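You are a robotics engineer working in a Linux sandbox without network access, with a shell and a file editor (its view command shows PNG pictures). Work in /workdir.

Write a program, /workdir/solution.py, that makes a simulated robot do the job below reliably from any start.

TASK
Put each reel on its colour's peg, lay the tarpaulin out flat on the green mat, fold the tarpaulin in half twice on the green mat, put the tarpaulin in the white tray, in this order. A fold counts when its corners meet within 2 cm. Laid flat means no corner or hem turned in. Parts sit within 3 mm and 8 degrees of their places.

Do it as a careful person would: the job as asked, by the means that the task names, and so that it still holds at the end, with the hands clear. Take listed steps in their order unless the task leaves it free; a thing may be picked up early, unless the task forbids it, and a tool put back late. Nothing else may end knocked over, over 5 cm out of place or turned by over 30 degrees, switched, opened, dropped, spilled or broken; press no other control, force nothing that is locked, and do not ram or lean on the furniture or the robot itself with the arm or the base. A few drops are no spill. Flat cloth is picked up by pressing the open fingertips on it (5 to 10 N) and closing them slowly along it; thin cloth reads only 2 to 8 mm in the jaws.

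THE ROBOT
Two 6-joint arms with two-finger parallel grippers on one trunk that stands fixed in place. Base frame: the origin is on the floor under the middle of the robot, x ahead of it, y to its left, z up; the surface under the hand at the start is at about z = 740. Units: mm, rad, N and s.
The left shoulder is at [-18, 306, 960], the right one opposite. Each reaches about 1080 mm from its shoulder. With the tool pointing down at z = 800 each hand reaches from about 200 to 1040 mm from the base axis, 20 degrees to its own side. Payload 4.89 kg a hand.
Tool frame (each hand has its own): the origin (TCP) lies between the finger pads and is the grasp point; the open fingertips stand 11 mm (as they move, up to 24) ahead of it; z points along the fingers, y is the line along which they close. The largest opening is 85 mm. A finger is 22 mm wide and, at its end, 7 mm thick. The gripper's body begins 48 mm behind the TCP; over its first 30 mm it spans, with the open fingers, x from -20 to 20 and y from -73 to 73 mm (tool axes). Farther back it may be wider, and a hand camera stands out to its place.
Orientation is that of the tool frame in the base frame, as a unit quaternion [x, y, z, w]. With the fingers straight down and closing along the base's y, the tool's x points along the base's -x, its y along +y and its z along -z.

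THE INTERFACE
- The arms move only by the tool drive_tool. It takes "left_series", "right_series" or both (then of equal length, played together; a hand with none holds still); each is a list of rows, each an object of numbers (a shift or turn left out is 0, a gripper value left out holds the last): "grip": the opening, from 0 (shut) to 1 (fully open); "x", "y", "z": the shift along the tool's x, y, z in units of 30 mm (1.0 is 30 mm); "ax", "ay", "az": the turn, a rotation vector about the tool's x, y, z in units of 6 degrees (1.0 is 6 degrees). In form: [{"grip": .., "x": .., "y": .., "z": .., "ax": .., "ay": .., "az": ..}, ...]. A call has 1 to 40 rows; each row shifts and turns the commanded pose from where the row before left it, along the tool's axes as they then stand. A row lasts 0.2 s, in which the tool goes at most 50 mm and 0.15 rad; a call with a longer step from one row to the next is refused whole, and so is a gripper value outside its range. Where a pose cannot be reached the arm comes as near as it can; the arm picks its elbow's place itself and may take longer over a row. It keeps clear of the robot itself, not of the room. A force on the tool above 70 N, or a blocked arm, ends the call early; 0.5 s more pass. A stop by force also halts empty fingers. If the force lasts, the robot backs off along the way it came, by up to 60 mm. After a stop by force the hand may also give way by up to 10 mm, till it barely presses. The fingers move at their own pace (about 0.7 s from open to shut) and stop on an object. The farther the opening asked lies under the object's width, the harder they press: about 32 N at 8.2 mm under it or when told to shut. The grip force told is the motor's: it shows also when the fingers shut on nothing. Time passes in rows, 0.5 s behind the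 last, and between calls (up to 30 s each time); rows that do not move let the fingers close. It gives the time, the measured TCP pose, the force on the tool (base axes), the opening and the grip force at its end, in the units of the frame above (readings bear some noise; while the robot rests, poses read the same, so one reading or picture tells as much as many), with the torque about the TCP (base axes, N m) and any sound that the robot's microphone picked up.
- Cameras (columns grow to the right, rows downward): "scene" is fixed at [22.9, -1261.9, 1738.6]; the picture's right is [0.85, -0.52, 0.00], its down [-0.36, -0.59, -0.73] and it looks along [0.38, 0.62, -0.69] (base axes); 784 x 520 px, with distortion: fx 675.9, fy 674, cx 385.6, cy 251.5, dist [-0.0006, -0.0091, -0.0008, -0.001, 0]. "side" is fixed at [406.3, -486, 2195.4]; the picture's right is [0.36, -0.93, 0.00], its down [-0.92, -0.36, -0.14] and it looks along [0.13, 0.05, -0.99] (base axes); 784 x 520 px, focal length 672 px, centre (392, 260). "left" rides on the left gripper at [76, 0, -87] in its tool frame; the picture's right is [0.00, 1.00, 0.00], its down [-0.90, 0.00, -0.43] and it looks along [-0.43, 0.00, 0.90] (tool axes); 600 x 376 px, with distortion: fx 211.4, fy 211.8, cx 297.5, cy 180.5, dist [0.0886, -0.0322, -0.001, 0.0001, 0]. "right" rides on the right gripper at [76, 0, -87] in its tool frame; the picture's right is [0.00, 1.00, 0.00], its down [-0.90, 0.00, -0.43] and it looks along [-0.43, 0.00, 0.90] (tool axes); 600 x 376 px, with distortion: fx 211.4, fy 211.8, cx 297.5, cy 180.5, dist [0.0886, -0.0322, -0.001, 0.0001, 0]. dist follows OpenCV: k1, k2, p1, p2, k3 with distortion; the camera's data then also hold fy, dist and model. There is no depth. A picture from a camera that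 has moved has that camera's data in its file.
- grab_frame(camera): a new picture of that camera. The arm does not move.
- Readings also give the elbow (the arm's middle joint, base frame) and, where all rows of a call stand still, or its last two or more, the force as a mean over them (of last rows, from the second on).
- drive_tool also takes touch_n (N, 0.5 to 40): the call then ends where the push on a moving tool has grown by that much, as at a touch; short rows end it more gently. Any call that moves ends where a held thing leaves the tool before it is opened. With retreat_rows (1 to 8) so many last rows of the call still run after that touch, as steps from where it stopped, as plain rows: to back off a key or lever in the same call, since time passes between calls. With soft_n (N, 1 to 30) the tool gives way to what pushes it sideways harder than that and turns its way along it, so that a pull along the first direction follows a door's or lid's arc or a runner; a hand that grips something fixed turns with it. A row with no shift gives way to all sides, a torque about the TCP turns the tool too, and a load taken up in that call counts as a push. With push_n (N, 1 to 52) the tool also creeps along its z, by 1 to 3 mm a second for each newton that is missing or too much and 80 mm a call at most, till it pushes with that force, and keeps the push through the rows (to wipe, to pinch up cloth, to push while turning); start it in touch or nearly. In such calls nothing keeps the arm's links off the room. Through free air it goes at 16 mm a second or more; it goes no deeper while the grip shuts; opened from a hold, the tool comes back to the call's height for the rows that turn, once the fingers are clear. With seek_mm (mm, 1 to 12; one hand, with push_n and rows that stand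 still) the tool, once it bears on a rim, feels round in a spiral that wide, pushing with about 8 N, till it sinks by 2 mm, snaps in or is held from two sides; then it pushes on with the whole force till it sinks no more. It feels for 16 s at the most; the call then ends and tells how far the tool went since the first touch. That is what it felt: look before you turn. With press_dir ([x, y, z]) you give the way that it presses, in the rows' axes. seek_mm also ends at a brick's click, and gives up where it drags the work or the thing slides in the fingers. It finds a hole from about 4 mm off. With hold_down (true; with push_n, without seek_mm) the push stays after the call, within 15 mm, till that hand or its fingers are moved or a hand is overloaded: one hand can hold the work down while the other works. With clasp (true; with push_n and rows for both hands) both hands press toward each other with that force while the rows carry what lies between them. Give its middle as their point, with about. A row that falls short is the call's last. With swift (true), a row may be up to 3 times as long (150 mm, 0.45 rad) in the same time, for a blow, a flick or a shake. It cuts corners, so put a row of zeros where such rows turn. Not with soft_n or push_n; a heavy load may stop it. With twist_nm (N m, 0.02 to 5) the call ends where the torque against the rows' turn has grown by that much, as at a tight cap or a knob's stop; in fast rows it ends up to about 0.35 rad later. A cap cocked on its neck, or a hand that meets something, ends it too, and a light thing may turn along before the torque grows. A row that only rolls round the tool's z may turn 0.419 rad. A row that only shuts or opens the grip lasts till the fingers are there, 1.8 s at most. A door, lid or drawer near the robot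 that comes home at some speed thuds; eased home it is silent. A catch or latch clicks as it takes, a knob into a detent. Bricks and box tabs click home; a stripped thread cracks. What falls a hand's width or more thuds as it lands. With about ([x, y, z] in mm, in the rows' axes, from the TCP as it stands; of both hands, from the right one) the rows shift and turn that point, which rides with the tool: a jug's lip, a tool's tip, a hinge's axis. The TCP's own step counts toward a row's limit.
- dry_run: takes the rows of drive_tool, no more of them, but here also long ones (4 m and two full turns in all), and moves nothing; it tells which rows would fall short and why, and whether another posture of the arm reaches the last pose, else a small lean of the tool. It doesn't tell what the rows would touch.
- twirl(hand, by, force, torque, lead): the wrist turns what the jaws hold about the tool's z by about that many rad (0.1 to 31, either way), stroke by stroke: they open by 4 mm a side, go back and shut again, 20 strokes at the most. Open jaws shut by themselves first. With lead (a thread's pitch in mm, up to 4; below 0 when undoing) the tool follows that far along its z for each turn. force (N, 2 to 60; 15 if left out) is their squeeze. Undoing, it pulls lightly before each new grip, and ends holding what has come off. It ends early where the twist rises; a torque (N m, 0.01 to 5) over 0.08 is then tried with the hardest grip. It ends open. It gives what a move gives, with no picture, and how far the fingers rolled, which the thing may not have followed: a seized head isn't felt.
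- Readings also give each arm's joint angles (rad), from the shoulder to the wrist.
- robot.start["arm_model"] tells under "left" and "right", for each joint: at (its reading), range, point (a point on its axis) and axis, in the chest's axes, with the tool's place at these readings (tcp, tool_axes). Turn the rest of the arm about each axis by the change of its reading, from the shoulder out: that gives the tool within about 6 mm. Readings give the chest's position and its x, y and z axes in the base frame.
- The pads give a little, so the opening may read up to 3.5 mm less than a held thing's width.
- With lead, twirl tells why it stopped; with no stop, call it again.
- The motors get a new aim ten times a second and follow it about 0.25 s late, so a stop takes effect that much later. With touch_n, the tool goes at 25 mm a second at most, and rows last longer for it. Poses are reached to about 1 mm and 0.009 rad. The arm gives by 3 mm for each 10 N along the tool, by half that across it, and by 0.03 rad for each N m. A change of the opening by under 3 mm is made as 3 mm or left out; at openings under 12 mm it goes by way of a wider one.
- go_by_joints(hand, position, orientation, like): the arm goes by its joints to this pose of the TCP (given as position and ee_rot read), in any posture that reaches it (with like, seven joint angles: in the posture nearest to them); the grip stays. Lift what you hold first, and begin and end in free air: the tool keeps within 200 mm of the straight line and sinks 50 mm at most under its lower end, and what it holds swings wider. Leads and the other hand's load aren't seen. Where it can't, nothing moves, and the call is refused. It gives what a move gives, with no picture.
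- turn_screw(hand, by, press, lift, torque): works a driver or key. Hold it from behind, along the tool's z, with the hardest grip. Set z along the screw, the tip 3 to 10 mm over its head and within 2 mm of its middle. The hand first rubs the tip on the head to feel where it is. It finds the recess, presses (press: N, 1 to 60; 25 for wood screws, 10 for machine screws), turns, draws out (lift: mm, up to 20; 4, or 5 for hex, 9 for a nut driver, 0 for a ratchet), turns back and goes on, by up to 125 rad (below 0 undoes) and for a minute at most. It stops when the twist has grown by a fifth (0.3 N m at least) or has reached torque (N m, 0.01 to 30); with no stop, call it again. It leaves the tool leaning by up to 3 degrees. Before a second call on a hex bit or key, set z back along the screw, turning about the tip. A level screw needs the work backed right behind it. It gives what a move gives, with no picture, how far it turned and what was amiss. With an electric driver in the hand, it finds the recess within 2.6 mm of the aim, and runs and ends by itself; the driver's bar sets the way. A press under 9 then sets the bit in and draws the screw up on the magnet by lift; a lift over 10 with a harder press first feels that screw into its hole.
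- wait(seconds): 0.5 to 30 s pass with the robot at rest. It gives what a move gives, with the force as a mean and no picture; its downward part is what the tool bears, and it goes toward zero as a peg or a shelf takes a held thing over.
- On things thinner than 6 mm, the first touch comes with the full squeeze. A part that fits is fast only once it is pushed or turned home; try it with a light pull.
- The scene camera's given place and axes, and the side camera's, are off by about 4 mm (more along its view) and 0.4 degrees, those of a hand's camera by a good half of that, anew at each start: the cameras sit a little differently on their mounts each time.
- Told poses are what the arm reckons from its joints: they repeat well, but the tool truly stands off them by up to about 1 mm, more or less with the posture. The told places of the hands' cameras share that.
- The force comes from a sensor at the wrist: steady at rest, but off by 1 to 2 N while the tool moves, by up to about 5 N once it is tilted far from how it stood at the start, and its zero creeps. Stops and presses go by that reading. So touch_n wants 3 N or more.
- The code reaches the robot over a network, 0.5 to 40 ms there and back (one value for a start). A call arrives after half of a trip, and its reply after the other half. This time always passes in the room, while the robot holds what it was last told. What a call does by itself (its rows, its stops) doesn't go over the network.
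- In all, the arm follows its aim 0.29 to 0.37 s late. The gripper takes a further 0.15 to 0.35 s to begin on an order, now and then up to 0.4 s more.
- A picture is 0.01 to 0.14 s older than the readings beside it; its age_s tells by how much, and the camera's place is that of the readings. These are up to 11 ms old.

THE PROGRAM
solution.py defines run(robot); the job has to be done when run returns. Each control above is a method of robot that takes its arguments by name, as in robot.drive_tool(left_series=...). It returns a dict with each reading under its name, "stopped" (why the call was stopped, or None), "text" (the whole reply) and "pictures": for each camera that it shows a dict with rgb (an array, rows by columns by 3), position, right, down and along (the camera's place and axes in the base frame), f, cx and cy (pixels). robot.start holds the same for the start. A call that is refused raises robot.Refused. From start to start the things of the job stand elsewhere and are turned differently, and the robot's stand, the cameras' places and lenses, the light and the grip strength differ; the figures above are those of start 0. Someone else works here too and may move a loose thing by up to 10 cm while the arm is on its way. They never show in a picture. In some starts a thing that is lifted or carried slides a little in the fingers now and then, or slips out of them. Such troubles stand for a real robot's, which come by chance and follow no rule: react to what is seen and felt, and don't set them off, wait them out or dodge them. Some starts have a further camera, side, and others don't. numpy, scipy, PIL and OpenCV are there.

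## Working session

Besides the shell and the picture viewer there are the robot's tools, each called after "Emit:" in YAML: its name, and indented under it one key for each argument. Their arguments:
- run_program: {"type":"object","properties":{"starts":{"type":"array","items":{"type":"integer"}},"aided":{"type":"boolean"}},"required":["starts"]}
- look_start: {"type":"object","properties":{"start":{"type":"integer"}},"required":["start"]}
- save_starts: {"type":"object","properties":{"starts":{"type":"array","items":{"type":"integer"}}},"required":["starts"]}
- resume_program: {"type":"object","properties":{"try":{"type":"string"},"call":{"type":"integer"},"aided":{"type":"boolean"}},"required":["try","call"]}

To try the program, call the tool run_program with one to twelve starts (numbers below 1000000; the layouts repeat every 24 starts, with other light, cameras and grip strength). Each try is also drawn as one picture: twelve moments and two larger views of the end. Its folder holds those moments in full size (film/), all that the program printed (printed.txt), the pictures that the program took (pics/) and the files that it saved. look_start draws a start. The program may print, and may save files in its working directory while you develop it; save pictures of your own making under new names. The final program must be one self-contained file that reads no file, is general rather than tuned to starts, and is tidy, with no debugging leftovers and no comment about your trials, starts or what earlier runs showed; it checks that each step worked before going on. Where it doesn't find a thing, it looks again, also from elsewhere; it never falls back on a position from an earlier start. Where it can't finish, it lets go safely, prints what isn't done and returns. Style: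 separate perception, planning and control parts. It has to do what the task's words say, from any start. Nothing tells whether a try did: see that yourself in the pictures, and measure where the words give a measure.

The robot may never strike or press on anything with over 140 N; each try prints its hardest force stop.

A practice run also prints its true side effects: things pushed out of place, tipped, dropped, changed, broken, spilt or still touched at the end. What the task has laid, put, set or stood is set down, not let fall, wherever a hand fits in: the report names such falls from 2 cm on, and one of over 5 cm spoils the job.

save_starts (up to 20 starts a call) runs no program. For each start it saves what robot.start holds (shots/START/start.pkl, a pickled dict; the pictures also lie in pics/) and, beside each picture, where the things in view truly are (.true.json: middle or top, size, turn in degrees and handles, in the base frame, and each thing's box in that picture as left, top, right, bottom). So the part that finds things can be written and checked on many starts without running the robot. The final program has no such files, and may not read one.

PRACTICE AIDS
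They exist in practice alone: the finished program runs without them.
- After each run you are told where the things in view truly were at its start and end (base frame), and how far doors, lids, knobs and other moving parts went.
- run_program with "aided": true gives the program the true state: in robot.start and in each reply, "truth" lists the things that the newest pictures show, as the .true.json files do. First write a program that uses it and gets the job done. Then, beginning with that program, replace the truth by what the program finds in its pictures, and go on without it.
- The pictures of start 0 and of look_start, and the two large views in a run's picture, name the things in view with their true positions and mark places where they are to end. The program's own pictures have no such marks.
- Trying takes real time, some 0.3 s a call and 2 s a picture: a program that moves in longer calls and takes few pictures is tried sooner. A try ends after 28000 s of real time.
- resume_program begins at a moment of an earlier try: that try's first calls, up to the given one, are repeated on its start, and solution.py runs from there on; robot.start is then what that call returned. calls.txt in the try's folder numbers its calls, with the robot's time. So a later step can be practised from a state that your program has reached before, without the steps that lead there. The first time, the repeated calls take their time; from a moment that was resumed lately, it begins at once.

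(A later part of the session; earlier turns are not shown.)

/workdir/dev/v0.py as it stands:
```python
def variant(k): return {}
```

```bash
cd /workdir; for d in runs/039*; do echo $d; grep -E "^(DROP|PRINT|CRASH|RESCUE)" $d/log.txt | grep -v "test drop" | sed 's/PRINT The [a-z]* reel: //; s/RESCUE [a-z]* .*\] /R/; s/  */ /g' | tr '\n' ' ' | sed 's/DROP ok/ok\n/g' | cut -c1-330; done
```

```text
runs/039_start48
RTrue RTrue RTrue RTrue RTrue RTrue RTrue RTrue DROP FAILED the black reel could not be put on its peg DROP green [-130. 89.] 773.0 RFalse it is no longer where it was seen. it was not found. it is no longer where it was seen. it was not found. it is no longer where it was seen. it was not found. DROP FAILED the green reel could
 DROP red [-79. 155.] 755.0 ok
 
runs/039_start49
DROP black [-67. 77.] 760.0 RTrue RFalse ok
 DROP green [ 0. 359.] 755.0 ok
 DROP yellow [-17. 138.] 755.0 ok
 DROP red [ 12. 196.] 755.0 it slipped out of the fingers. ok
 
runs/039_start52
DROP black [-106. 72.] 760.0 RFalse ok
 DROP green [-71. 71.] 758.0 RTrue ok
 DROP yellow [-49. 185.] 755.0 ok
 DROP red [-104. 161.] 757.0 RFalse ok
 
runs/039_start56
DROP black [-108. 48.] 758.0 RTrue the fingers missed it. RTrue the fingers missed it. RTrue the fingers missed it. RTrue the fingers missed it. RTrue the fingers missed it. RTrue the fingers missed it. RTrue the fingers missed it. DROP FAILED the black reel could not be put on its peg DROP green [-96. 157.] 755.0 ok
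 DROP yellow [ 3. 207.] 757.0 RFalse it did not go down over the peg. it did not go down over the peg. it did not go down over the peg. it did not go down over the peg. it did not go down over the peg. it did not go down over the peg. DROP FAILED the yellow reel could not be put on its peg DROP red [ 1. 244.] 755.0 ok
 
runs/039_start59
DROP black [-117. 46.] 759.0 RFalse stopped in row 13 (left hand): the held thing left the tool; the commanded pose is now the measured one. it was not found. it is no longer where it was seen. it was not found. it was not found. it is no longer where it was seen. it is no longer where it was seen. DROP FAILED the black reel cou
 DROP yellow [-104. 64.] 759.0 RFalse ok
 DROP red [-83. 185.] 755.0 ok
 
runs/039_start61
DROP black [-113. 45.] 758.0 RTrue the fingers missed it. RTrue ok
 DROP green [-44. 133.] 756.0 RFalse ok
 DROP yellow [-92. 144.] 755.0 ok
 DROP red [-120. 154.] 755.0 the fingers missed it. ok
 
```

```bash
cd /workdir; for r in 56 59; do grep -E "^(CALIB left|SURVEY)" runs/039_start$r/log.txt | sed 's/array//g; s/  */ /g' | cut -c1-200 | tail -2; sed -n '/DROP black/,$p' runs/039_start$r/log.txt | head -$((r==56?75:24)) | grep -E "^(RESCUE|TAKE)|touch_n|left the tool|1 rows" | sed 's/  */ /g' | cut -c1-120 | head -14; done; ls runs/039_start56/pics | grep png | sed -n '12,20p' | tr '\n' ' '
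```

```text
CALIB left [-0.1 2.6 4.3 4.1 -4.3 -4.3] {'black': ([ 439.7, -267.9]), 'green': ([ 439.7, -218.9]), 'yellow': ([ 439.7, -169.8]), 'red': ([ 439.8, -120.7])}
SURVEY mat [[554. 134.] 0.0 [330. 410.]] limit 436 bay [[ 597.8 -198.3] 0.2 [240. 198.]] tray [[ 559.8 -198.4] 0.2 [330. 210.]] {'red': ([561.5, 45.4]), 'green': ([502.8, 60.5]), 'black': ([517.4, 125
 #29 t54.1 r92 1 rows {} ('l', [439.9, -229.8, 826.7], [-0.1, 0.0, -0.1], 42.8) ('r', [464.1, -492.0, 1038.9], [-0.4, 0.
RESCUE black [[ 451.1 -150.5] 0.0 [29. 29.]] True
TAKE left [ 451.1 -150.5 775.5] -165.0 true [[452.0, -151.0, 758.0]]
 #34 t64.9 r108 21 rows {} ('l', [451.1, -150.6, 823.1], [0.3, 0.3, 0.1], 35.3) 
 #35 t67.2 r111 4 rows {'touch_n': 8} ('l', [451.2, -150.6, 792.6], [0.3, 0.4, 1.7], 35.6) STOP stopped in row 4 (left h
 #36 t68.1 r113 1 rows {} ('l', [451.2, -150.6, 792.7], [0.2, -0.1, 1.1], 35.6) 
 #38 t74.3 r118 21 rows {} ('l', [540.4, 3.2, 1125.3], [-0.1, -0.2, -0.3], 85.3) 
RESCUE black [[ 451.2 -150.6] 0.0 [29. 29.]] True
TAKE left [ 451.2 -150.6 775.5] -165.0 true [[452.0, -151.0, 758.0]]
 #42 t82.2 r131 21 rows {} ('l', [451.7, -151.0, 823.3], [0.5, 0.0, 0.4], 35.3) 
 #43 t84.4 r135 4 rows {'touch_n': 8} ('l', [451.2, -150.3, 792.9], [-0.3, 0.1, 1.4], 35.3) STOP stopped in row 4 (left 
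 #44 t85.3 r137 1 rows {} ('l', [451.2, -150.3, 792.9], [-0.1, 0.1, 0.7], 35.3) 
 #46 t91.5 r145 21 rows {} ('l', [540.4, 3.7, 1124.7], [-0.2, -0.6, -0.1], 85.3) 
RESCUE black [[ 451.1 -150.5] 0.0 [29. 29.]] True
CALIB left [-3.5 1.2 -2.5 1.1 -0. 3.8] {'black': ([ 690.5, -169.3]), 'green': ([ 690.4, -120.3]), 'yellow': ([690.5, -71.3]), 'red': ([690.5, -22.3])}
SURVEY mat [[809. 242.] 0.0 [330. 410.]] limit 409 bay [[852.7 -89.1] -0.3 [240. 198.]] tray [[814.7 -88.9] -0.3 [330. 210.]] {'red': ([862.3, 229.9]), 'yellow': ([831.1, 56.8]), 'green': ([770.5, 238
 #29 t56.5 r97 1 rows {} ('l', [691.0, -93.1, 826.6], [1.0, 0.7, 0.9], 42.9) ('r', [418.5, -220.1, 1040.0], [0.2, 0.2, 0
RESCUE black [[699.8 -41. ] 87.0 [29. 29.]] False
TAKE left [699.8 -41. 775.5] 87.0 true [[698.0, -42.0, 759.0]]
 #35 t68.1 r116 4 rows {'touch_n': 8} ('l', [699.4, -41.0, 776.2], [0.7, -0.1, 0.9], 34.8) 
 #36 t69.3 r120 1 rows {} ('l', [699.8, -41.4, 776.5], [2.6, -0.5, 3.3], 25.9) 
 #38 t73.6 r133 18 rows {} ('l', [692.3, 174.3, 822.1], [1.0, 0.2, 0.9], 21.3) STOP stopped in row 13 (left hand): the h
PRINT The black reel: stopped in row 13 (left hand): the held thing left the tool; the commanded pose is now the measure
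022_left.png 025_left.png 028_left.png 035_scene.png 038_left.png 041_left.png 049_left.png 051_left.png 059_left.png 
```

```bash
cd /workdir; ls; ls dev dev/src; wc -l dev/src/*; cat dev/build.sh
```

```text
dev
pics
runs
shots
solution.py
start0
dev:
_x.py
build.sh
cam0.py
crop.py
dry_rows.pkl
e1.py
e10.py
e2.py
e3.py
e4.py
e5.py
e6.py
e7.py
e8.py
e9.py
ed.py
last.sh
lay.py
lg.sh
lib0.py
lp.py
m2.sh
m_scene0.jpg
m_scene1.jpg
m_side0.jpg
m_side1.jpg
mo.py
mont.py
o.jpg
o2.jpg
sheets.py
show.sh
skew.py
sm.py
src
src_bak1
src_ctx5
src_ctx6
src_ctx7
summ.py
t1.py
t10.py
t11.py
t12.py
t13.py
t14.py
t15.py
t16.py
t17.py
t18.py
t19.py
t2.py
t20.py
t21.py
t22.py
t23.py
t3.py
t4.py
t5.py
t6.py
t7.py
t8.py
t9.py
tents.py
v0.py
v1.py
v2.py
v3.py
x1.py
x2.py
x3.py
x4.py
x5.py
x6.py
x7.py
x8.py
x9.py
xb.sh
xlib.py
zoom.py

dev/src:
a_head.py
b_perception.py
c_planning.py
d_control.py
e_job.py
z_harness.py
  161 dev/src/a_head.py
  356 dev/src/b_perception.py
  559 dev/src/c_planning.py
  306 dev/src/d_control.py
  410 dev/src/e_job.py
   93 dev/src/z_harness.py
 1885 total
#!/bin/bash
# build.sh [variant file] : dev build ; build.sh final : clean build
cd /workdir
if [ "$1" = final ]; then cat dev/src/[a-e]_*.py > solution.py; else cat dev/src/[a-e]_*.py dev/src/z_harness.py ${1:-dev/v0.py} > solution.py; fi
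python3 -c "import ast;ast.parse(open('/workdir/solution.py').read())" && wc -l solution.py; date
```

```bash
cd /workdir; cat dev/src/a_head.py dev/src/c_planning.py
```

```text
"""Put the reels on their pegs, then lay out, fold and stow the tarpaulin.

Lengths are in mm, angles in rad, and places in the robot's base frame.
"""
import copy
import itertools
import math
import re
from collections import namedtuple

import cv2
import numpy as np
from scipy.ndimage import gaussian_filter1d
from scipy.optimize import least_squares
from scipy.spatial.transform import Rotation

# The things of the job.
TABLE_Z = 740.0
MAT_Z = TABLE_Z + 2
MAT_SIZE = (330.0, 410.0)
TRAY_FLOOR_Z = TABLE_Z + 5
TRAY_RIM_Z = TABLE_Z + 36
TRAY_SIZE = (330.0, 210.0)
BAY_SIZE = (240.0, 198.0)
PEG_TOP_Z = TABLE_Z + 39
PEGS_TO_TRAY = 125.0
PEGS_TO_BAY = 163.0
PEGS_TO_DIVIDER = 39.0
WALL = 4.0
PEG_RADIUS = 5.0
DISC_RADIUS = 17.9
REEL_RADIUS = 14.5
REEL_HEIGHT = 26.0
TARP_SIZE = (270.0, 360.0)
COLOURS = ('black', 'green', 'yellow', 'red')

# The robot.
HANDS = ('left', 'right')
FULL_OPENING = 85.0
CAMERA_IN_TOOL = np.array([76.0, 0.0, -87.0])


class Failed(Exception):
    """A step did not work."""


# ======================================================================
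# Geometry
# ======================================================================

UP = np.array([0.0, 0.0, 1.0])
Pose = namedtuple('Pose', 'p R')


def length(vector):
    return math.sqrt(vector @ vector)


def unit(vector):
    return vector / length(vector)


def heading(angle):
    return np.array([math.cos(angle), math.sin(angle), 0.0])


def bearing(vector):
    return math.atan2(vector[1], vector[0])


def left_of(vector):
    return np.array([-vector[1], vector[0], 0.0])


def wrap(angle):
    return (angle + math.pi) % (2 * math.pi) - math.pi


def at_height(point, z):
    return np.array([point[0], point[1], z])


def apart(first, second):
    """Distance between two points, seen from above."""
    return math.hypot(first[0] - second[0], first[1] - second[1])


def turn(rotation_vector):
    return cv2.Rodrigues(np.asarray(rotation_vector, float))[0]


def tilt(lean):
    """The rotation that tips downward fingers toward the level vector lean, by its length."""
    return turn(-left_of(lean))


def pointing(yaw, lean=(0.0, 0.0)):
    """Tool axes with the fingers down and the camera behind them, seen along yaw."""
    ahead = heading(yaw)
    return tilt(lean) @ np.column_stack([-ahead, left_of(ahead), -UP])


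def yaw_and_lean(axes):
    """The inverse of pointing()."""
    lean = heading(bearing(axes[:, 2])) * math.acos(min(1.0, -axes[2, 2]))
    return bearing(-tilt(-lean) @ axes[:, 0]), lean


def finger_length(opening):
    """How far the fingertips stand ahead of the TCP at this opening."""
    return math.sqrt(57.5 ** 2 - (opening / 2 - 5.6) ** 2) - 33


def tips_at(point, axes, opening=0.0):
    """The pose that has the middle between the fingertips at point."""
    return Pose(point - axes[:, 2] * finger_length(opening), axes)


def raised(pose, height):
    return Pose(pose.p + height * UP, pose.R)


class Rect:
    """A level rectangle with axes u and v; v points to the left of u."""

    def __init__(self, centre, angle, size):
        self.centre = at_height(centre, 0.0)
        self.angle = angle
        self.size = np.array(size, float)
        self.u = heading(angle)
        self.v = left_of(self.u)

    @classmethod
    def around(cls, points):
        centre, size, degrees = cv2.minAreaRect(np.float32(points[:, :2]))
        return cls(centre, math.radians(degrees), size)

    def at(self, a, b, z=0.0):
        return self.centre + a * self.u + b * self.v + z * UP

    def local(self, points):
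        return (points - self.centre) @ np.column_stack([self.u, self.v])

    def corners(self):
        return np.array([self.at(*(self.size / 2 * signs))
                         for signs in ((-1, -1), (1, -1), (1, 1), (-1, 1))])

    def margin(self, points):
        """How far inside the rectangle the outermost of the points lies."""
        return float(np.min(self.size / 2 - np.abs(self.local(points))))

    def grown(self, margin):
        return Rect(self.centre, self.angle, self.size + 2 * margin)

    def facing(self, direction):
        """The same rectangle, with u along the side that is nearest to direction."""
        quarters = round(wrap(bearing(direction) - self.angle) / (math.pi / 2))
        size = self.size[::-1] if quarters % 2 else self.size
        return Rect(self.centre, self.angle + quarters * math.pi / 2, size)


# ======================================================================
# Planning
# ======================================================================

REEL_OPENING = 50.0
REEL_GRIP = 21.0
REEL_RELEASE = 38.0
REEL_CARRY_Z = PEG_TOP_Z + 10 + REEL_HEIGHT / 2
TIPPING_LEAN = 1.13
SLIDE_OPENING = 42.0
SLIDE_INSET = 34.0
FOLD_OPENING = 42.0
FOLD_INSET = 12.0
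FOLD_SKEW = 0.3
TENT_HEIGHT = 50.0
LAY_LEAN = 0.5
LAY_HEIGHT = 7.0
OVERHANG = 25.0
HEM_INSET = 20.0
SCOOP_LEAN = 0.7
SCOOP_DEPTH = 40.0
SCOOP_GAP = 5.0
HEM_LEAN = 0.2
HEM_HEIGHT = 12.0
PEAK = 2.0
LONE_ASIDE = 30.0
FOLD_ASIDE = 30.0

ReelPlan = namedtuple('ReelPlan', 'hand yaw pick_axes place_axes')
RescuePlan = namedtuple('RescuePlan', 'hand pick lean opening place yaw')
SlidePlan = namedtuple('SlidePlan', 'paths result')
PinchPlan = namedtuple('PinchPlan', 'spots axes direction track result')
Station = namedtuple('Station', 'point angle lean opening', defaults=[0.0])
Grip = namedtuple('Grip', 'aside slant')
HemPlan = namedtuple('HemPlan', 'grips grasp stations')


class Arm:
    """The inverse kinematics of one arm, elbow up, as spheres that cover its links."""

    UPPER_ARM, FOREARM, WRIST_OFFSET, WRIST, TOOL = 425.0, 392.0, 134.0, 100.0, 242.0
    STRETCH = 803.0
    SHOULDER_ROOM = 172.0
    ROLL = 2.85
    RADII = np.array([65, 65, 50, 48, 62, 60, 60, 45, 38, 38, 28])

    def __init__(self, hand, start):
        self.base = np.array(start['arm_model'][hand]['point'][0]) + start['chest position']
        self.side = 1 if hand == 'left' else -1

    def facing(self, pose):
        """The bearing of the arm's plane."""
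        wrist = pose.p - self.TOOL * pose.R[:, 2] - self.base
        return bearing(wrist) + self.side * math.asin(min(1.0, self.WRIST_OFFSET / math.hypot(*wrist[:2])))

    def links(self, pose, reserve=0.0):
        """Centres of the spheres, or None where the arm cannot take the pose."""
        x, y, z = pose.R.T
        ahead = heading(self.facing(pose))
        outward = self.side * left_of(ahead)
        wrist_axis = unit((z @ ahead) * UP - z[2] * ahead)
        wrist = pose.p - self.TOOL * z
        bend = wrist - self.WRIST * wrist_axis
        end = bend + self.WRIST_OFFSET * outward
        span = length(end - self.base)
        if (apart(end, self.base) < self.SHOULDER_ROOM or span > self.STRETCH - reserve
                or x @ wrist_axis > -math.cos(self.ROLL)):
            return None
        slope = math.atan2(end[2] - self.base[2], (end - self.base) @ ahead) + math.acos(
            (span ** 2 + self.UPPER_ARM ** 2 - self.FOREARM ** 2) / (2 * span * self.UPPER_ARM))
        elbow = self.base + self.UPPER_ARM * (math.cos(slope) * ahead + math.sin(slope) * UP)
        return np.array([elbow - 138 * outward, elbow, (2 * elbow + end) / 3, (elbow + 2 * end) / 3, end, bend, wrist,
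                         pose.p - 150 * z, pose.p - 75 * z + 35 * y, pose.p - 75 * z - 35 * y,
                         pose.p + pose.R @ CAMERA_IN_TOOL])


class Workspace:
    """Where the arms may be: in reach, clear of each other, and short of whatever is behind the tarpaulin."""

    def __init__(self, start, mat, tarp):
        self.arms = {hand: Arm(hand, start) for hand in HANDS}
        self.mat = mat
        self.limit = mat.local(tarp)[1] + 100

    def hands_near(self, point):
        return sorted(HANDS, key=lambda hand: apart(self.arms[hand].base, point))

    def fits(self, hand, poses, reserve=0.0):
        for pose in poses:
            links = self.arms[hand].links(pose, reserve)
            if links is None or np.max(self.mat.local(links)[:, 1] + Arm.RADII) > self.limit - reserve:
                return False
        return True

    def gap(self, poses):
        """The room between the two arms at {hand: pose}."""
        left, right = (self.arms[hand].links(poses[hand], -13) for hand in HANDS)
        if left is None or right is None:
            return math.inf
        return np.min(np.linalg.norm(left[:, None] - right, axis=-1) - Arm.RADII[:, None] - Arm.RADII)

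    def routes(self, starts, goals):
        """Straight ways between poses, {hand: poses}, on which no wrist rolls through its stop."""
        ends = {}
        for hand, goal in goals.items():
            ends[hand] = []
            for pose in (starts[hand], goal):
                yaw, lean = yaw_and_lean(pose.R)
                facing = self.arms[hand].facing(pose)
                ends[hand].append(np.array([*pose.p, facing + wrap(yaw - facing), *lean]))
        parts = max(math.ceil(max(length(b[:3] - a[:3]) / 120, length(b[3:] - a[3:]) / 0.42, 1))
                    for a, b in ends.values())
        return {hand: [Pose(x[:3], pointing(x[3], x[4:])) for x in np.linspace(a, b, parts + 1)[1:]]
                for hand, (a, b) in ends.items()}

    def parking(self, hand, now, other, other_poses):
        """A drawn-in pose, as near to the present one as leaves the other arm room."""
        base = self.arms[hand].base
        options = []
        for swing in np.arange(-0.9, 1.0, 0.15):
            angle = bearing(now.p - base) + swing
            pose = Pose(at_height(base + 410 * heading(angle), TABLE_Z + 300), pointing(angle))
            if abs(angle) < 1.2 and self.fits(hand, [pose]):
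                room = min(self.gap({hand: pose, other: theirs}) for theirs in other_poses)
                options.append((min(room, 130) - 20 * abs(swing), pose))
        return max(options, key=lambda option: option[0])[1] if options else now

    def look_pose(self, hand, point, height, yaw, ahead=0.0):
        """A pose with the camera at this height over point, leaning out as far as the reach demands."""
        outward = heading(bearing(point - self.arms[hand].base))
        for lean in np.arange(0, 0.62, 0.05):
            axes = pointing(yaw, lean * outward)
            pose = Pose(point - axes @ (CAMERA_IN_TOOL + [-ahead, 0, height]), axes)
            if self.fits(hand, [pose], reserve=5):
                return pose
        return None


def cheapest(options):
    """The plan of the cheapest (cost, plan), or None if there is none."""
    return min(options, key=lambda option: option[0], default=(0, None))[1]


def reel_pose(centre, axes):
    """The pose in which the pads hold the upper part of an upright reel with this centre."""
    return Pose(centre + 3 * UP - 13 * axes[:, 2], axes)


def camera_over(point, pose):
    """The pose shifted level so that its camera is over point."""
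    return Pose(at_height(point - pose.R @ CAMERA_IN_TOOL, pose.p[2]), pose.R)


def plan_reel(space, hands, reel, peg, others, tray):
    """The hand and the tool's axes for taking the reel and for setting it on its peg."""
    def usable(hand, place, axes):
        high = reel_pose(at_height(place, REEL_CARRY_Z), axes)
        low = reel_pose(at_height(place, MAT_Z + REEL_HEIGHT / 2), axes)
        return space.fits(hand, [low, high, camera_over(place, high)], reserve=5)

    def finger_room(yaw):
        fingers = [reel + side * (REEL_OPENING / 2 + 6) * left_of(heading(yaw)) for side in (-1, 1)]
        return min([apart(finger, other) - REEL_RADIUS for finger in fingers for other in others]
                   + [-tray.outline.margin(finger) for finger in fingers] + [40])

    to_reel = math.copysign(1, tray.outline.v @ (reel - peg))
    along_row = [tray.outline.angle + side * math.pi / 2 + slant
                 for slant in (0, 0.3, -0.3, 0.6, -0.6) for side in (to_reel, -to_reel)]
    for lean, hand in itertools.product((0.0, 0.17, 0.34), hands):
        def axes(yaw, lean=lean):
            return pointing(yaw, lean * heading(yaw))
        place = next((yaw for yaw in along_row if usable(hand, peg, axes(yaw))), None)
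        if place is None:
            continue
        picks = [place + change for change in np.linspace(-math.pi, math.pi, 25)]
        picks = [yaw for yaw in picks if finger_room(yaw) > 14 and usable(hand, reel, axes(yaw))]
        if picks:
            pick = max(picks, key=lambda yaw, place=place: finger_room(yaw) - 4 * abs(yaw - place))
            return ReelPlan(hand, pick, axes(pick), axes(place))
    return None


def rescue_pose(centre, yaw, lean=0.0):
    """The pose in which the pads reach a little past the reel's middle; a lean leaves the camera uppermost."""
    axes = pointing(yaw, -lean * heading(yaw))
    return Pose(centre - 16 * axes[:, 2] + 4 * lean * UP, axes)


def plan_rescue(space, hands, reel, upright, columns, tray, tried):
    """How to take a fallen or far reel from among the columns, each (place, radius), and where to put it down.

    The poses that were tried in vain come last.
    """
    in_tray = tray.outline.margin(reel.centre) > 0

    def past_walls(point):
        """How far point lies past the middle of the tray's outer wall and, for a reel inside, of its divider."""
        divider = [tray.outline.local(point)[0] + PEGS_TO_TRAY - PEGS_TO_DIVIDER] if in_tray else []
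        return np.array([tray.outline.margin(point) - WALL / 2] + divider)

    def finger_room(centre, yaw, opening):
        fingers = [Rect(centre + side * (opening / 2 + 4) * left_of(heading(yaw)), yaw, (22, 8)) for side in (-1, 1)]
        rooms = [length(np.maximum(abs(finger.local(place)) - finger.size / 2, 0)) - radius
                 for finger in fingers for place, radius in columns]
        rooms += [np.min(past_walls(corner) * np.sign(past_walls(reel.centre))) - WALL / 2
                  for finger in fingers for corner in finger.corners()]
        return min(rooms + [8])

    z = (TRAY_FLOOR_Z if in_tray else MAT_Z) + REEL_RADIUS
    yaws = reel.angle + np.linspace(0, 2 * math.pi, 24 if upright else 4, endpoint=False)
    picks = []
    for yaw, shift, opening in itertools.product(yaws, [0] if upright else np.linspace(-9, 9, 7), (44.0, 35.0)):
        centre = at_height(reel.centre + shift * heading(yaw), z)
        room = finger_room(centre, yaw, opening)
        repeats = sum(apart(pose.p, centre) < 4 and abs(pose.R[:, 1] @ heading(yaw)) < 0.2 for pose in tried)
        if room > -5:
            picks.append((room - 0.2 * abs(shift) + 0.05 * opening - 2 * repeats, centre, yaw, opening))
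    picks.sort(key=lambda option: -option[0])
    for lean, (_, centre, yaw, opening), hand in itertools.product((0, 0.3, -0.3, 0.6, 0.9), picks, hands):
        pick = rescue_pose(centre, yaw, lean)
        if space.fits(hand, [pick, raised(pick, 60)], reserve=5):
            leans = [lean] if upright or lean else [0, TIPPING_LEAN]
            place = _free_place(space, hand, leans, [place for place, _ in columns])
            if place:
                return RescuePlan(hand, pick, lean, opening, *place)
< truncated lines 387-463 >
... apart(corners[3], corners[2])],
                     [size[1] - apart(corners[0], corners[3]), size[1] - apart(corners[1], corners[2])]])


def plan_stretch(space, sheet, size, axis):
    """Two hands press near opposite hems and draw the slack out of the sheet, along the side that has most."""
    first, second = slack(sheet.corners, size)[axis].clip(0.1)
    ends = sheet.corners[[[0, 3], [1, 2]] if axis == 0 else [[0, 1], [3, 2]]]
    for share in np.clip(1.5 * (second - first) / (second + first), -1, 1) * np.array([1, 0.6, 0.3, 0]):
        weight = 0.5 + share * (0.5 - SLIDE_INSET / size[1 - axis])
        hems = [at_height((1 - weight) * one + weight * other, 0) for one, other in ends]
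        outward = unit(hems[1] - hems[0])
        travel = max(0.0, size[axis] - apart(*hems)) / 2 + 3
        lines = [[hem + side * outward * distance for distance in (-SLIDE_INSET + 6, -SLIDE_INSET + 6 + travel)]
                 for hem, side in zip(hems, (-1, 1))]
        pairs = [(left[0] + right[0], left[1], right[1]) for order in (lines, lines[::-1])
                 for left, right in itertools.product(*(_press_paths(space, hand, line, [sheet.rect.angle] * 2)
                                                        for hand, line in zip(HANDS, order)))]
        for _, *paths in sorted(pairs, key=lambda pair: pair[0]):
            if all(space.gap(dict(zip(HANDS, poses))) > 15 for poses in zip(*paths)):
                return SlidePlan(dict(zip(HANDS, paths)), Rect(sheet.rect.centre, sheet.rect.angle, size))
    return None


def track_poses(spot, axes, direction, track):
    """Poses of shut fingers along a track of (advance, height, lean), the fingertips trailing."""
    return [tips_at(spot + advance * direction + height * UP, tilt(-lean * direction) @ axes)
            for advance, height, lean in track]


def fold_line(sheet):
    """The two places to pinch, so that the corners meet when the sheet hangs from them, and half its length."""
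    corners = sheet.corners
    first, second = (corners[0] + corners[3]) / 2, (corners[1] + corners[2]) / 2
    middle, across = (first + second) / 2, (corners[3] - corners[0] + corners[2] - corners[1]) / 2
    along = -left_of(unit(across))
    along = unit(along + FOLD_SKEW * (unit(second - first) - along))
    reach, aside = Rect(middle, bearing(along), (0, 0)).local(sheet.outline).T
    spots = []
    for end, inward in ((first, 1), (second, -1)):
        hem = reach[(abs(aside) < 25) & (abs(reach - (end - middle) @ along) < 30)]
        edge = np.median(hem) if len(hem) else (end - middle) @ along
        spots.append(at_height(middle + along * (edge + inward * FOLD_INSET), MAT_Z + 1))
    return spots, length(across) / 2


def lower_layer_shift(sheet, direction):
    """Which way the lower half of a skewed sheet will stick out, once it is folded and laid down along direction."""
    corners = sheet.corners
    across = corners[3] - corners[0] + corners[2] - corners[1]
    crease = unit(corners[1] - corners[0] + corners[2] - corners[3])
    return crease * (across @ crease) * math.copysign(0.5, across @ direction)


def hang_and_lay(hang, end):
    """The track that lifts a sheet till it hangs, and draws it flat with a shallow touchdown."""
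    landing = [(0, hang + 16, 0), (18, hang + 2, 0), (62, hang - 16, 0), (98, hang - 40, 0),
               (58 + hang, LAY_HEIGHT, LAY_LEAN)]
    start = end - landing[-1][0]
    return [(0, TENT_HEIGHT, 0), (0, hang + 20, 0)] + [(start + way, height, lean) for way, height, lean in landing]


def plan_fold(space, sheet, reserve=0.0):
    """Two hands pinch the ends of the fold, lift the sheet and lay its halves down together."""
    spots, half = fold_line(sheet)
    along = unit(spots[1] - spots[0])
    middle = (spots[0] + spots[1]) / 2
    weak = space.arms[space.hands_near(middle)[1]]
    directions = sorted((left_of(along), -left_of(along)), key=lambda way: way @ (middle - weak.base))
    left_first = apart(spots[0], weak.base) < apart(spots[1], weak.base)
    spots = dict(zip(HANDS, spots if left_first == (weak.side > 0) else spots[::-1]))
    plans = []
    for direction, share in itertools.product(directions, (0.65, 0.8, 0.9, 1.0, 1.1)):
        track = hang_and_lay(half - FOLD_OPENING / 2, share * half - FOLD_OPENING / 2)
        result = Rect(middle + (share - 0.5) * half * direction, bearing(direction),
                      (half, apart(*spots.values()) + 2 * FOLD_INSET))
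        if space.mat.margin(result.corners()) < reserve / 2:
            continue
        options = {hand: _fold_holds(space, hand, spot, unit(middle - spot), direction, track, reserve)
                   for hand, spot in spots.items()}
        for left, right in sorted(itertools.product(*options.values()), key=lambda pair: pair[0][0] + pair[1][0]):
            if all(space.gap(dict(zip(HANDS, poses))) > 12 + reserve / 2 for poses in zip(left[2], right[2])):
                axes = dict(zip(HANDS, (left[1], right[1])))
                plans.append((left[0] + right[0] + 0.01 * share, PinchPlan(spots, axes, direction, track, result)))
                break
    return cheapest(plans)


def _fold_holds(space, hand, spot, inward, direction, track, reserve):
    """The ways (cost, axes, poses) in which one hand can follow the track, leaning along the fold."""
    holds = []
    for flip, lean in itertools.product((0, 1), np.arange(-0.3, 0.51, 0.05)):
        axes = pointing(bearing(inward) + flip * math.pi, lean * inward)
        poses = track_poses(spot, axes, direction, [track[2], (0, 0, 0), track[1], track[-1]])
        if space.fits(hand, poses, reserve):
            holds.append((lean ** 2 + 0.01 * flip, axes, poses))
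    return holds


def place_for_fold(space, now):
    """The place on the mat, well in from its edges and toward the farther arm, from which both hands can fold the sheet."""
    weak = space.arms[space.hands_near(space.mat.centre)[1]].base
    places = []
    for quarter, a, b in itertools.product(range(-2, 2), range(-60, 61, 6), range(-96, 97, 12)):
        rotation = wrap(space.mat.angle + quarter * math.pi / 2 - now.angle)
        place = Rect(space.mat.at(a, b), now.angle + rotation, now.size)
        margin = space.mat.margin(place.corners())
        if margin > 9 and abs(rotation) < 2.2:
            places.append((0.5 * max(apart(place.centre, weak), 850) + 0.2 * apart(place.centre, now.centre)
                           - min(margin, 18) + 60 * abs(rotation) + 5 * rotation, place))
    places = [place for _, place in sorted(places, key=lambda option: option[0])]
    return next((place for reserve in (12, 4) for place in places[:6] + places[6::7]
                 if plan_fold(space, Sheet(place, place.corners(), place.corners()), reserve)), None)


def plan_shift(space, stages, lead):
    """One hand presses on a folded sheet, lead mm from its middle along u, and moves it through the rectangles."""
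    steps = stages[:1]
    for now, goal in zip(stages, stages[1:]):
        count = math.ceil(max(abs(goal.angle - now.angle) / 0.3, apart(now.centre, goal.centre) / 60, 1))
        steps += [Rect(now.centre + share * (goal.centre - now.centre), now.angle + share * (goal.angle - now.angle),
                       now.size) for share in np.linspace(0, 1, count + 1)[1:]]
    points, angles = [step.at(lead, 0) for step in steps], [step.angle for step in steps]
    return cheapest([(cost + 0.001 * apart(points[0], space.arms[hand].base), SlidePlan({hand: poses}, steps[-1]))
                     for hand in HANDS for cost, poses in _press_paths(space, hand, points, angles)[:1]])


def near_hem(sheet):
    """The frame that has its origin in the middle of the sheet's first hem, with u pointing into the sheet."""
    right, left = sheet.corners[[0, 3]]
    return Rect((right + left) / 2, bearing(-left_of(left - right)), (0, apart(right, left)))


def over_the_edge(sheet, edge, side, overhangs):
    """Where the sheet lies when its near corners, right and left, jut out so far over the table's edge at side."""
    hem = near_hem(sheet)
    angle = edge.angle + (overhangs[1] - overhangs[0]) / hem.size[1]
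    placed = Rect(edge.at(-np.mean(overhangs), side), angle, hem.size)
    return Rect(placed.at(*hem.local(sheet.rect.centre)), sheet.rect.angle + wrap(angle - hem.angle), sheet.rect.size)


def hem_pose(hand, grip, station):
    """A hand's pose at a station, whose point lies on the line through the lower fingertips, at the hem's middle."""
    way = heading(station.angle)
    inward = left_of(way) * (-1 if hand == 'left' else 1)
    axes = tilt(station.lean * way) @ pointing(bearing(inward), grip.slant * inward)
    jaws = math.cos(station.lean) * way + math.sin(station.lean) * UP
    return tips_at(station.point + grip.aside * left_of(way) + station.opening / 2 * jaws, axes, station.opening)


def hem_paths(grips, stations):
    return {hand: [hem_pose(hand, grip, station) for station in stations] for hand, grip in grips.items()}


def scoop(grasp):
    """Stations that bring the open lower fingers under the jutting hem and lift it, up to the station grasp."""
    return [Station(grasp.point + way * heading(grasp.angle) + height * UP, grasp.angle, grasp.lean, FULL_OPENING)
            for way, height in ((-45, 60), (-42, -SCOOP_DEPTH), (-2, -SCOOP_DEPTH), (-1, -14), (0, -4))]


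def closing(grasp):
    """Stations that shut the jaws after the scoop, while the lower fingertips keep nearly still."""
    return [Station(grasp.point - 4 * share * UP, grasp.angle, grasp.lean, share * FULL_OPENING)
            for share in np.linspace(1, 0, 11)]


def hem_plans(space, asides, grasp, stations):
    """The ways in which the hands, {hand: place along the hem}, can scoop it up and carry it; upright ones first."""
    stations_all = scoop(grasp) + stations
    usable = [[grip for grip in (Grip(aside, slant) for slant in np.arange(-0.5, 0.66, 0.05))
               if space.fits(hand, hem_paths({hand: grip}, stations_all)[hand])] for hand, aside in asides.items()]
    for choice in sorted(itertools.product(*usable), key=lambda choice: sum(grip.slant ** 2 for grip in choice)):
        grips = dict(zip(asides, choice))
        if len(grips) == 1 or all(space.gap(dict(zip(grips, poses))) > 12
                                  for poses in zip(*hem_paths(grips, stations_all).values())):
            yield HemPlan(grips, grasp, stations)


def both_corners(sheet):
    aside = near_hem(sheet).size[1] / 2 - HEM_INSET
    return {'left': aside, 'right': -aside}


def flap(sheet, grasp):
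    """How far the hem will stand out beyond the fingertips, once it is folded over."""
    return (grasp.point - near_hem(sheet).centre) @ heading(grasp.angle) + SCOOP_GAP


def plan_landing(sheet, side):
    """Where the near hem is to fall in the second fold.

    A skewed sheet cannot meet exactly at both sides, so it is made to meet at side, where the loose corners are.
    """
    hem, near, far = near_hem(sheet), sheet.corners[[0, 3]], sheet.corners[[1, 2]]
    axis = bearing((far - near).sum(0))
    skew = wrap(axis - bearing(-left_of(near[1] - near[0] + far[1] - far[0])))
    corner = Rect(far[(side + 1) // 2], 2 * (axis - FOLD_SKEW * skew) - hem.angle, hem.size)
    return Rect(corner.at(0, -side * hem.size[1] / 2), corner.angle, hem.size)


def fold_over(start, end, peak):
    """Stations that take a hem up to the height peak, which sets the crease, and down to the station end."""
    shape = [(0.04, 25, start.lean), (0.21, peak - 20, start.lean / 3), (0.29, peak, 0),
             (0.45, peak - 8, end.lean / 3), (0.69, peak - 40, end.lean / 1.5)]
    return [Station(at_height(start.point + share * (end.point - start.point), MAT_Z + height),
                    start.angle + share * wrap(end.angle - start.angle), lean) for share, height, lean in shape] + [end]


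def second_fold_plans(space, sheet, grasp, side):
    """The ways to fold the near hem onto the far one: with both hands, or else with one near the loose corners."""
    landing = plan_landing(sheet, side)
    end = Station(landing.at(-flap(sheet, grasp), 0, MAT_Z + HEM_HEIGHT), landing.angle, -HEM_LEAN)
    stations = fold_over(grasp, end, apart(landing.centre, near_hem(sheet).centre) / 2 - flap(sheet, grasp) + PEAK)
    for asides in (both_corners(sheet), {space.hands_near(landing.centre)[0]: side * FOLD_ASIDE}):
        yield from hem_plans(space, asides, grasp, stations)


def corrected(plan, ahead, aside):
    """The plan of a fold whose hem is to fall so much farther ahead and to the left."""
    end, peak = plan.stations[-1], max(station.point[2] for station in plan.stations) - MAT_Z
    end = end._replace(point=Rect(end.point, end.angle, (0, 0)).at(ahead, aside, end.point[2]))
    return plan._replace(stations=fold_over(plan.grasp, end, peak + 0.6 * ahead))


def into_the_bay(start, sheet, bay, flipped):
    """Stations that lift a sheet by its hem, carry it over the bay and draw it flat on the bay's floor."""
    askew = wrap(bearing(sheet.rect.centre - near_hem(sheet).centre) - start.angle)
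    depths, sides = Rect(start.point, start.angle + askew, (0, 0)).local(sheet.corners).T
    hang, way = depths.max(), -1 if flipped else 1
    clear = TRAY_RIM_Z + hang + 25
    leans = start.lean * np.array([1, 0.4, 0, 0, 0, -0.3, -0.6, -0.85] if flipped else [1] * 8)
    lift = [(at_height(start.point + ahead * heading(start.angle), z), start.angle)
            for ahead, z in ((5, TABLE_Z + 30), (60, TABLE_Z + hang), (90, clear))]
    landing = [(bay.at(way * ahead, -(sides.min() + sides.max()) / 2, TRAY_FLOOR_Z + height), bay.angle - way * askew)
               for ahead, height in ((65, clear - TRAY_FLOOR_Z), (65, hang + 5), (37, hang - 12), (-5, hang - 50),
                                     (-35, HEM_HEIGHT + 3))]
    return [Station(point, angle, lean) for (point, angle), lean in zip(lift + landing, leans)]


def stow_plans(space, sheet, grasp, side, bay):
    """The ways to lay the folded sheet in the bay: with both hands, or else with one near the loose corners at side.

    In one hand the sheet curls toward its underside; laid down the other way up, it falls open again.
    """
    yield from hem_plans(space, both_corners(sheet), grasp, into_the_bay(grasp, sheet, bay, False))
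    for flipped in (True, False):
        yield from hem_plans(space, {space.hands_near(bay.centre)[0]: side * LONE_ASIDE}, grasp,
                             into_the_bay(grasp, sheet, bay, flipped))


def plan_half_turn(space, now):
    """One hand turns the folded sheet end for end, at the nearest place where it stays on the mat."""
    room = np.maximum(space.mat.size - length(now.size), 0) / 2
    centre = space.mat.at(*np.clip(space.mat.local(now.centre), -room, room))
    plans = (plan_shift(space, [now, Rect(centre, now.angle, now.size), Rect(centre, now.angle + half, now.size)], 0.0)
             for half in (math.pi, -math.pi))
    return next(filter(None, plans), None)
```

```bash
cd /workdir; sed -n 218,306p dev/src/c_planning.py
```

```text
    picks.sort(key=lambda option: -option[0])
    for lean, (_, centre, yaw, opening), hand in itertools.product((0, 0.3, -0.3, 0.6, 0.9), picks, hands):
        pick = rescue_pose(centre, yaw, lean)
        if space.fits(hand, [pick, raised(pick, 60)], reserve=5):
            leans = [lean] if upright or lean else [0, TIPPING_LEAN]
            place = _free_place(space, hand, leans, [place for place, _ in columns])
            if place:
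                return RescuePlan(hand, pick, lean, opening, *place)
    return None


def _free_place(space, hand, leans, others):
    """The place on the mat and the yaw that give the leaning hand most room."""
    options = []
    for a, b, yaw in itertools.product(range(-120, 41, 40), range(-120, 81, 40), np.radians(range(0, 360, 45))):
        place = space.mat.at(a, b, MAT_Z + REEL_RADIUS)
        body = [place + distance * heading(yaw) for distance in (0, 50, 100)]
        room = min(apart(point, other) for point in body for other in others)
        options.append((min(room, 110, 2 * space.mat.grown(30).margin(body[-1])) - 0.05 * math.hypot(a, b), place, yaw))
    for _, place, yaw in sorted(options, key=lambda option: -option[0]):
        poses = [raised(rescue_pose(place, yaw, lean), height) for height in (60, 0) for lean in leans]
        if space.fits(hand, poses, reserve=15):
            if np.min((space.arms[hand].links(poses[-1])[:, 2] - Arm.RADII)[:7]) > PEG_TOP_Z + 10:
                return place, yaw
    return None


def trailing(now, spot, legs):
    """The rectangles that a sheet passes as it trails behind the drawn spot.

    Each leg is (slant, distance): the spot moves at that slant to the line from the sheet's middle.
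    """
    hitch = length(spot) + (0.27 * length(now.size)) ** 2 / length(spot)
    slants, steps = np.repeat(np.reshape(legs, (-1, 2)) * [1, 1 / 3], 3, axis=0).T
    swings = steps * np.sin(slants) / hitch
    angles = now.angle + np.cumsum(swings)
    moves = steps * np.exp(1j * (angles - swings / 2 + bearing(spot) + slants))
    centres = complex(*now.at(*spot)[:2]) + np.cumsum(moves) - complex(*spot) * np.exp(1j * angles)
    return [Rect((centre.real, centre.imag), angle, now.size) for centre, angle in zip(centres, angles)]


def _press_paths(space, hand, points, angles):
    """The ways (cost, poses) in which a hand can press on the cloth all along these points."""
    paths = []
    for lean, quarter in itertools.product((0, 0.2, -0.2, 0.4, -0.4), range(4)):
        yaws = np.array(angles) + quarter * math.pi / 2
        poses = [raised(tips_at(at_height(point, MAT_Z + 2), pointing(yaw, lean * heading(yaw)), SLIDE_OPENING),
                        11 * abs(lean)) for point, yaw in zip(points, yaws)]
        if space.fits(hand, poses + [raised(poses[0], 62)], reserve=5):
            paths.append((abs(lean) + 0.01 * abs(wrap(yaws[0] - space.arms[hand].facing(poses[0]))), poses))
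    return sorted(paths, key=lambda path: path[0])


def plan_pull(space, now, goal):
    """One hand presses near the sheet's rim and draws it toward goal; cloth that is pushed or twisted rucks up."""
    start = space.mat.local(now.corners())
    low = np.minimum(start.min(0), -space.mat.size / 2 - (45, 15))
    high = np.maximum(start.max(0), space.mat.size / 2 + (150, 60))

    def misfit(legs, spot, goal):
        corners = np.array([stage.corners() for stage in trailing(now, spot, legs)[2::3]])
        local = space.mat.local(corners)
        beyond = np.maximum(local - high, low - local).clip(0)
        strain = np.sqrt(legs[1::2] + 1) * (0.1 + 0.25 * legs[::2] ** 2)
        return np.concatenate([(corners[-1] - goal.corners()).ravel() / 2, beyond.ravel(), strain])

    options = []
    for shares, flip in itertools.product(itertools.product((-1, 0, 1), repeat=2), (-math.pi, 0, math.pi)):
        turned = Rect(goal.centre, goal.angle + flip, now.size)
        if any(shares) and abs(turned.angle - now.angle) < 2.2:
            spot = (now.size / 2 - SLIDE_INSET) * shares
            fit = least_squares(misfit, [0, 5] * 3, bounds=([-1.35, 0] * 3, [1.35, 400] * 3), x_scale=[1, 200] * 3,
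                                args=(spot, turned), max_nfev=20)
            options.append((fit.cost, spot, [now] + trailing(now, spot, fit.x)))
    plans = []
    for cost, spot, stages in sorted(options, key=lambda option: option[0])[:8]:
        for hand in HANDS:
            paths = _press_paths(space, hand, [stage.at(*spot) for stage in stages], [stage.angle for stage in stages])
            plans += [(cost + 100 * lean, SlidePlan({hand: poses}, stages[-1])) for lean, poses in paths[:1]]
    return cheapest(plans)


def slack(corners, size):
    """How much each side falls short of its length, as [axis][side]."""
    return np.array([[size[0] - apart(corners[0], corners[1]), size[0] - apart(corners[3], corners[2])],
                     [size[1] - apart(corners[0], corners[3]), size[1] - apart(corners[1], corners[2])]])


def plan_stretch(space, sheet, size, axis):
```

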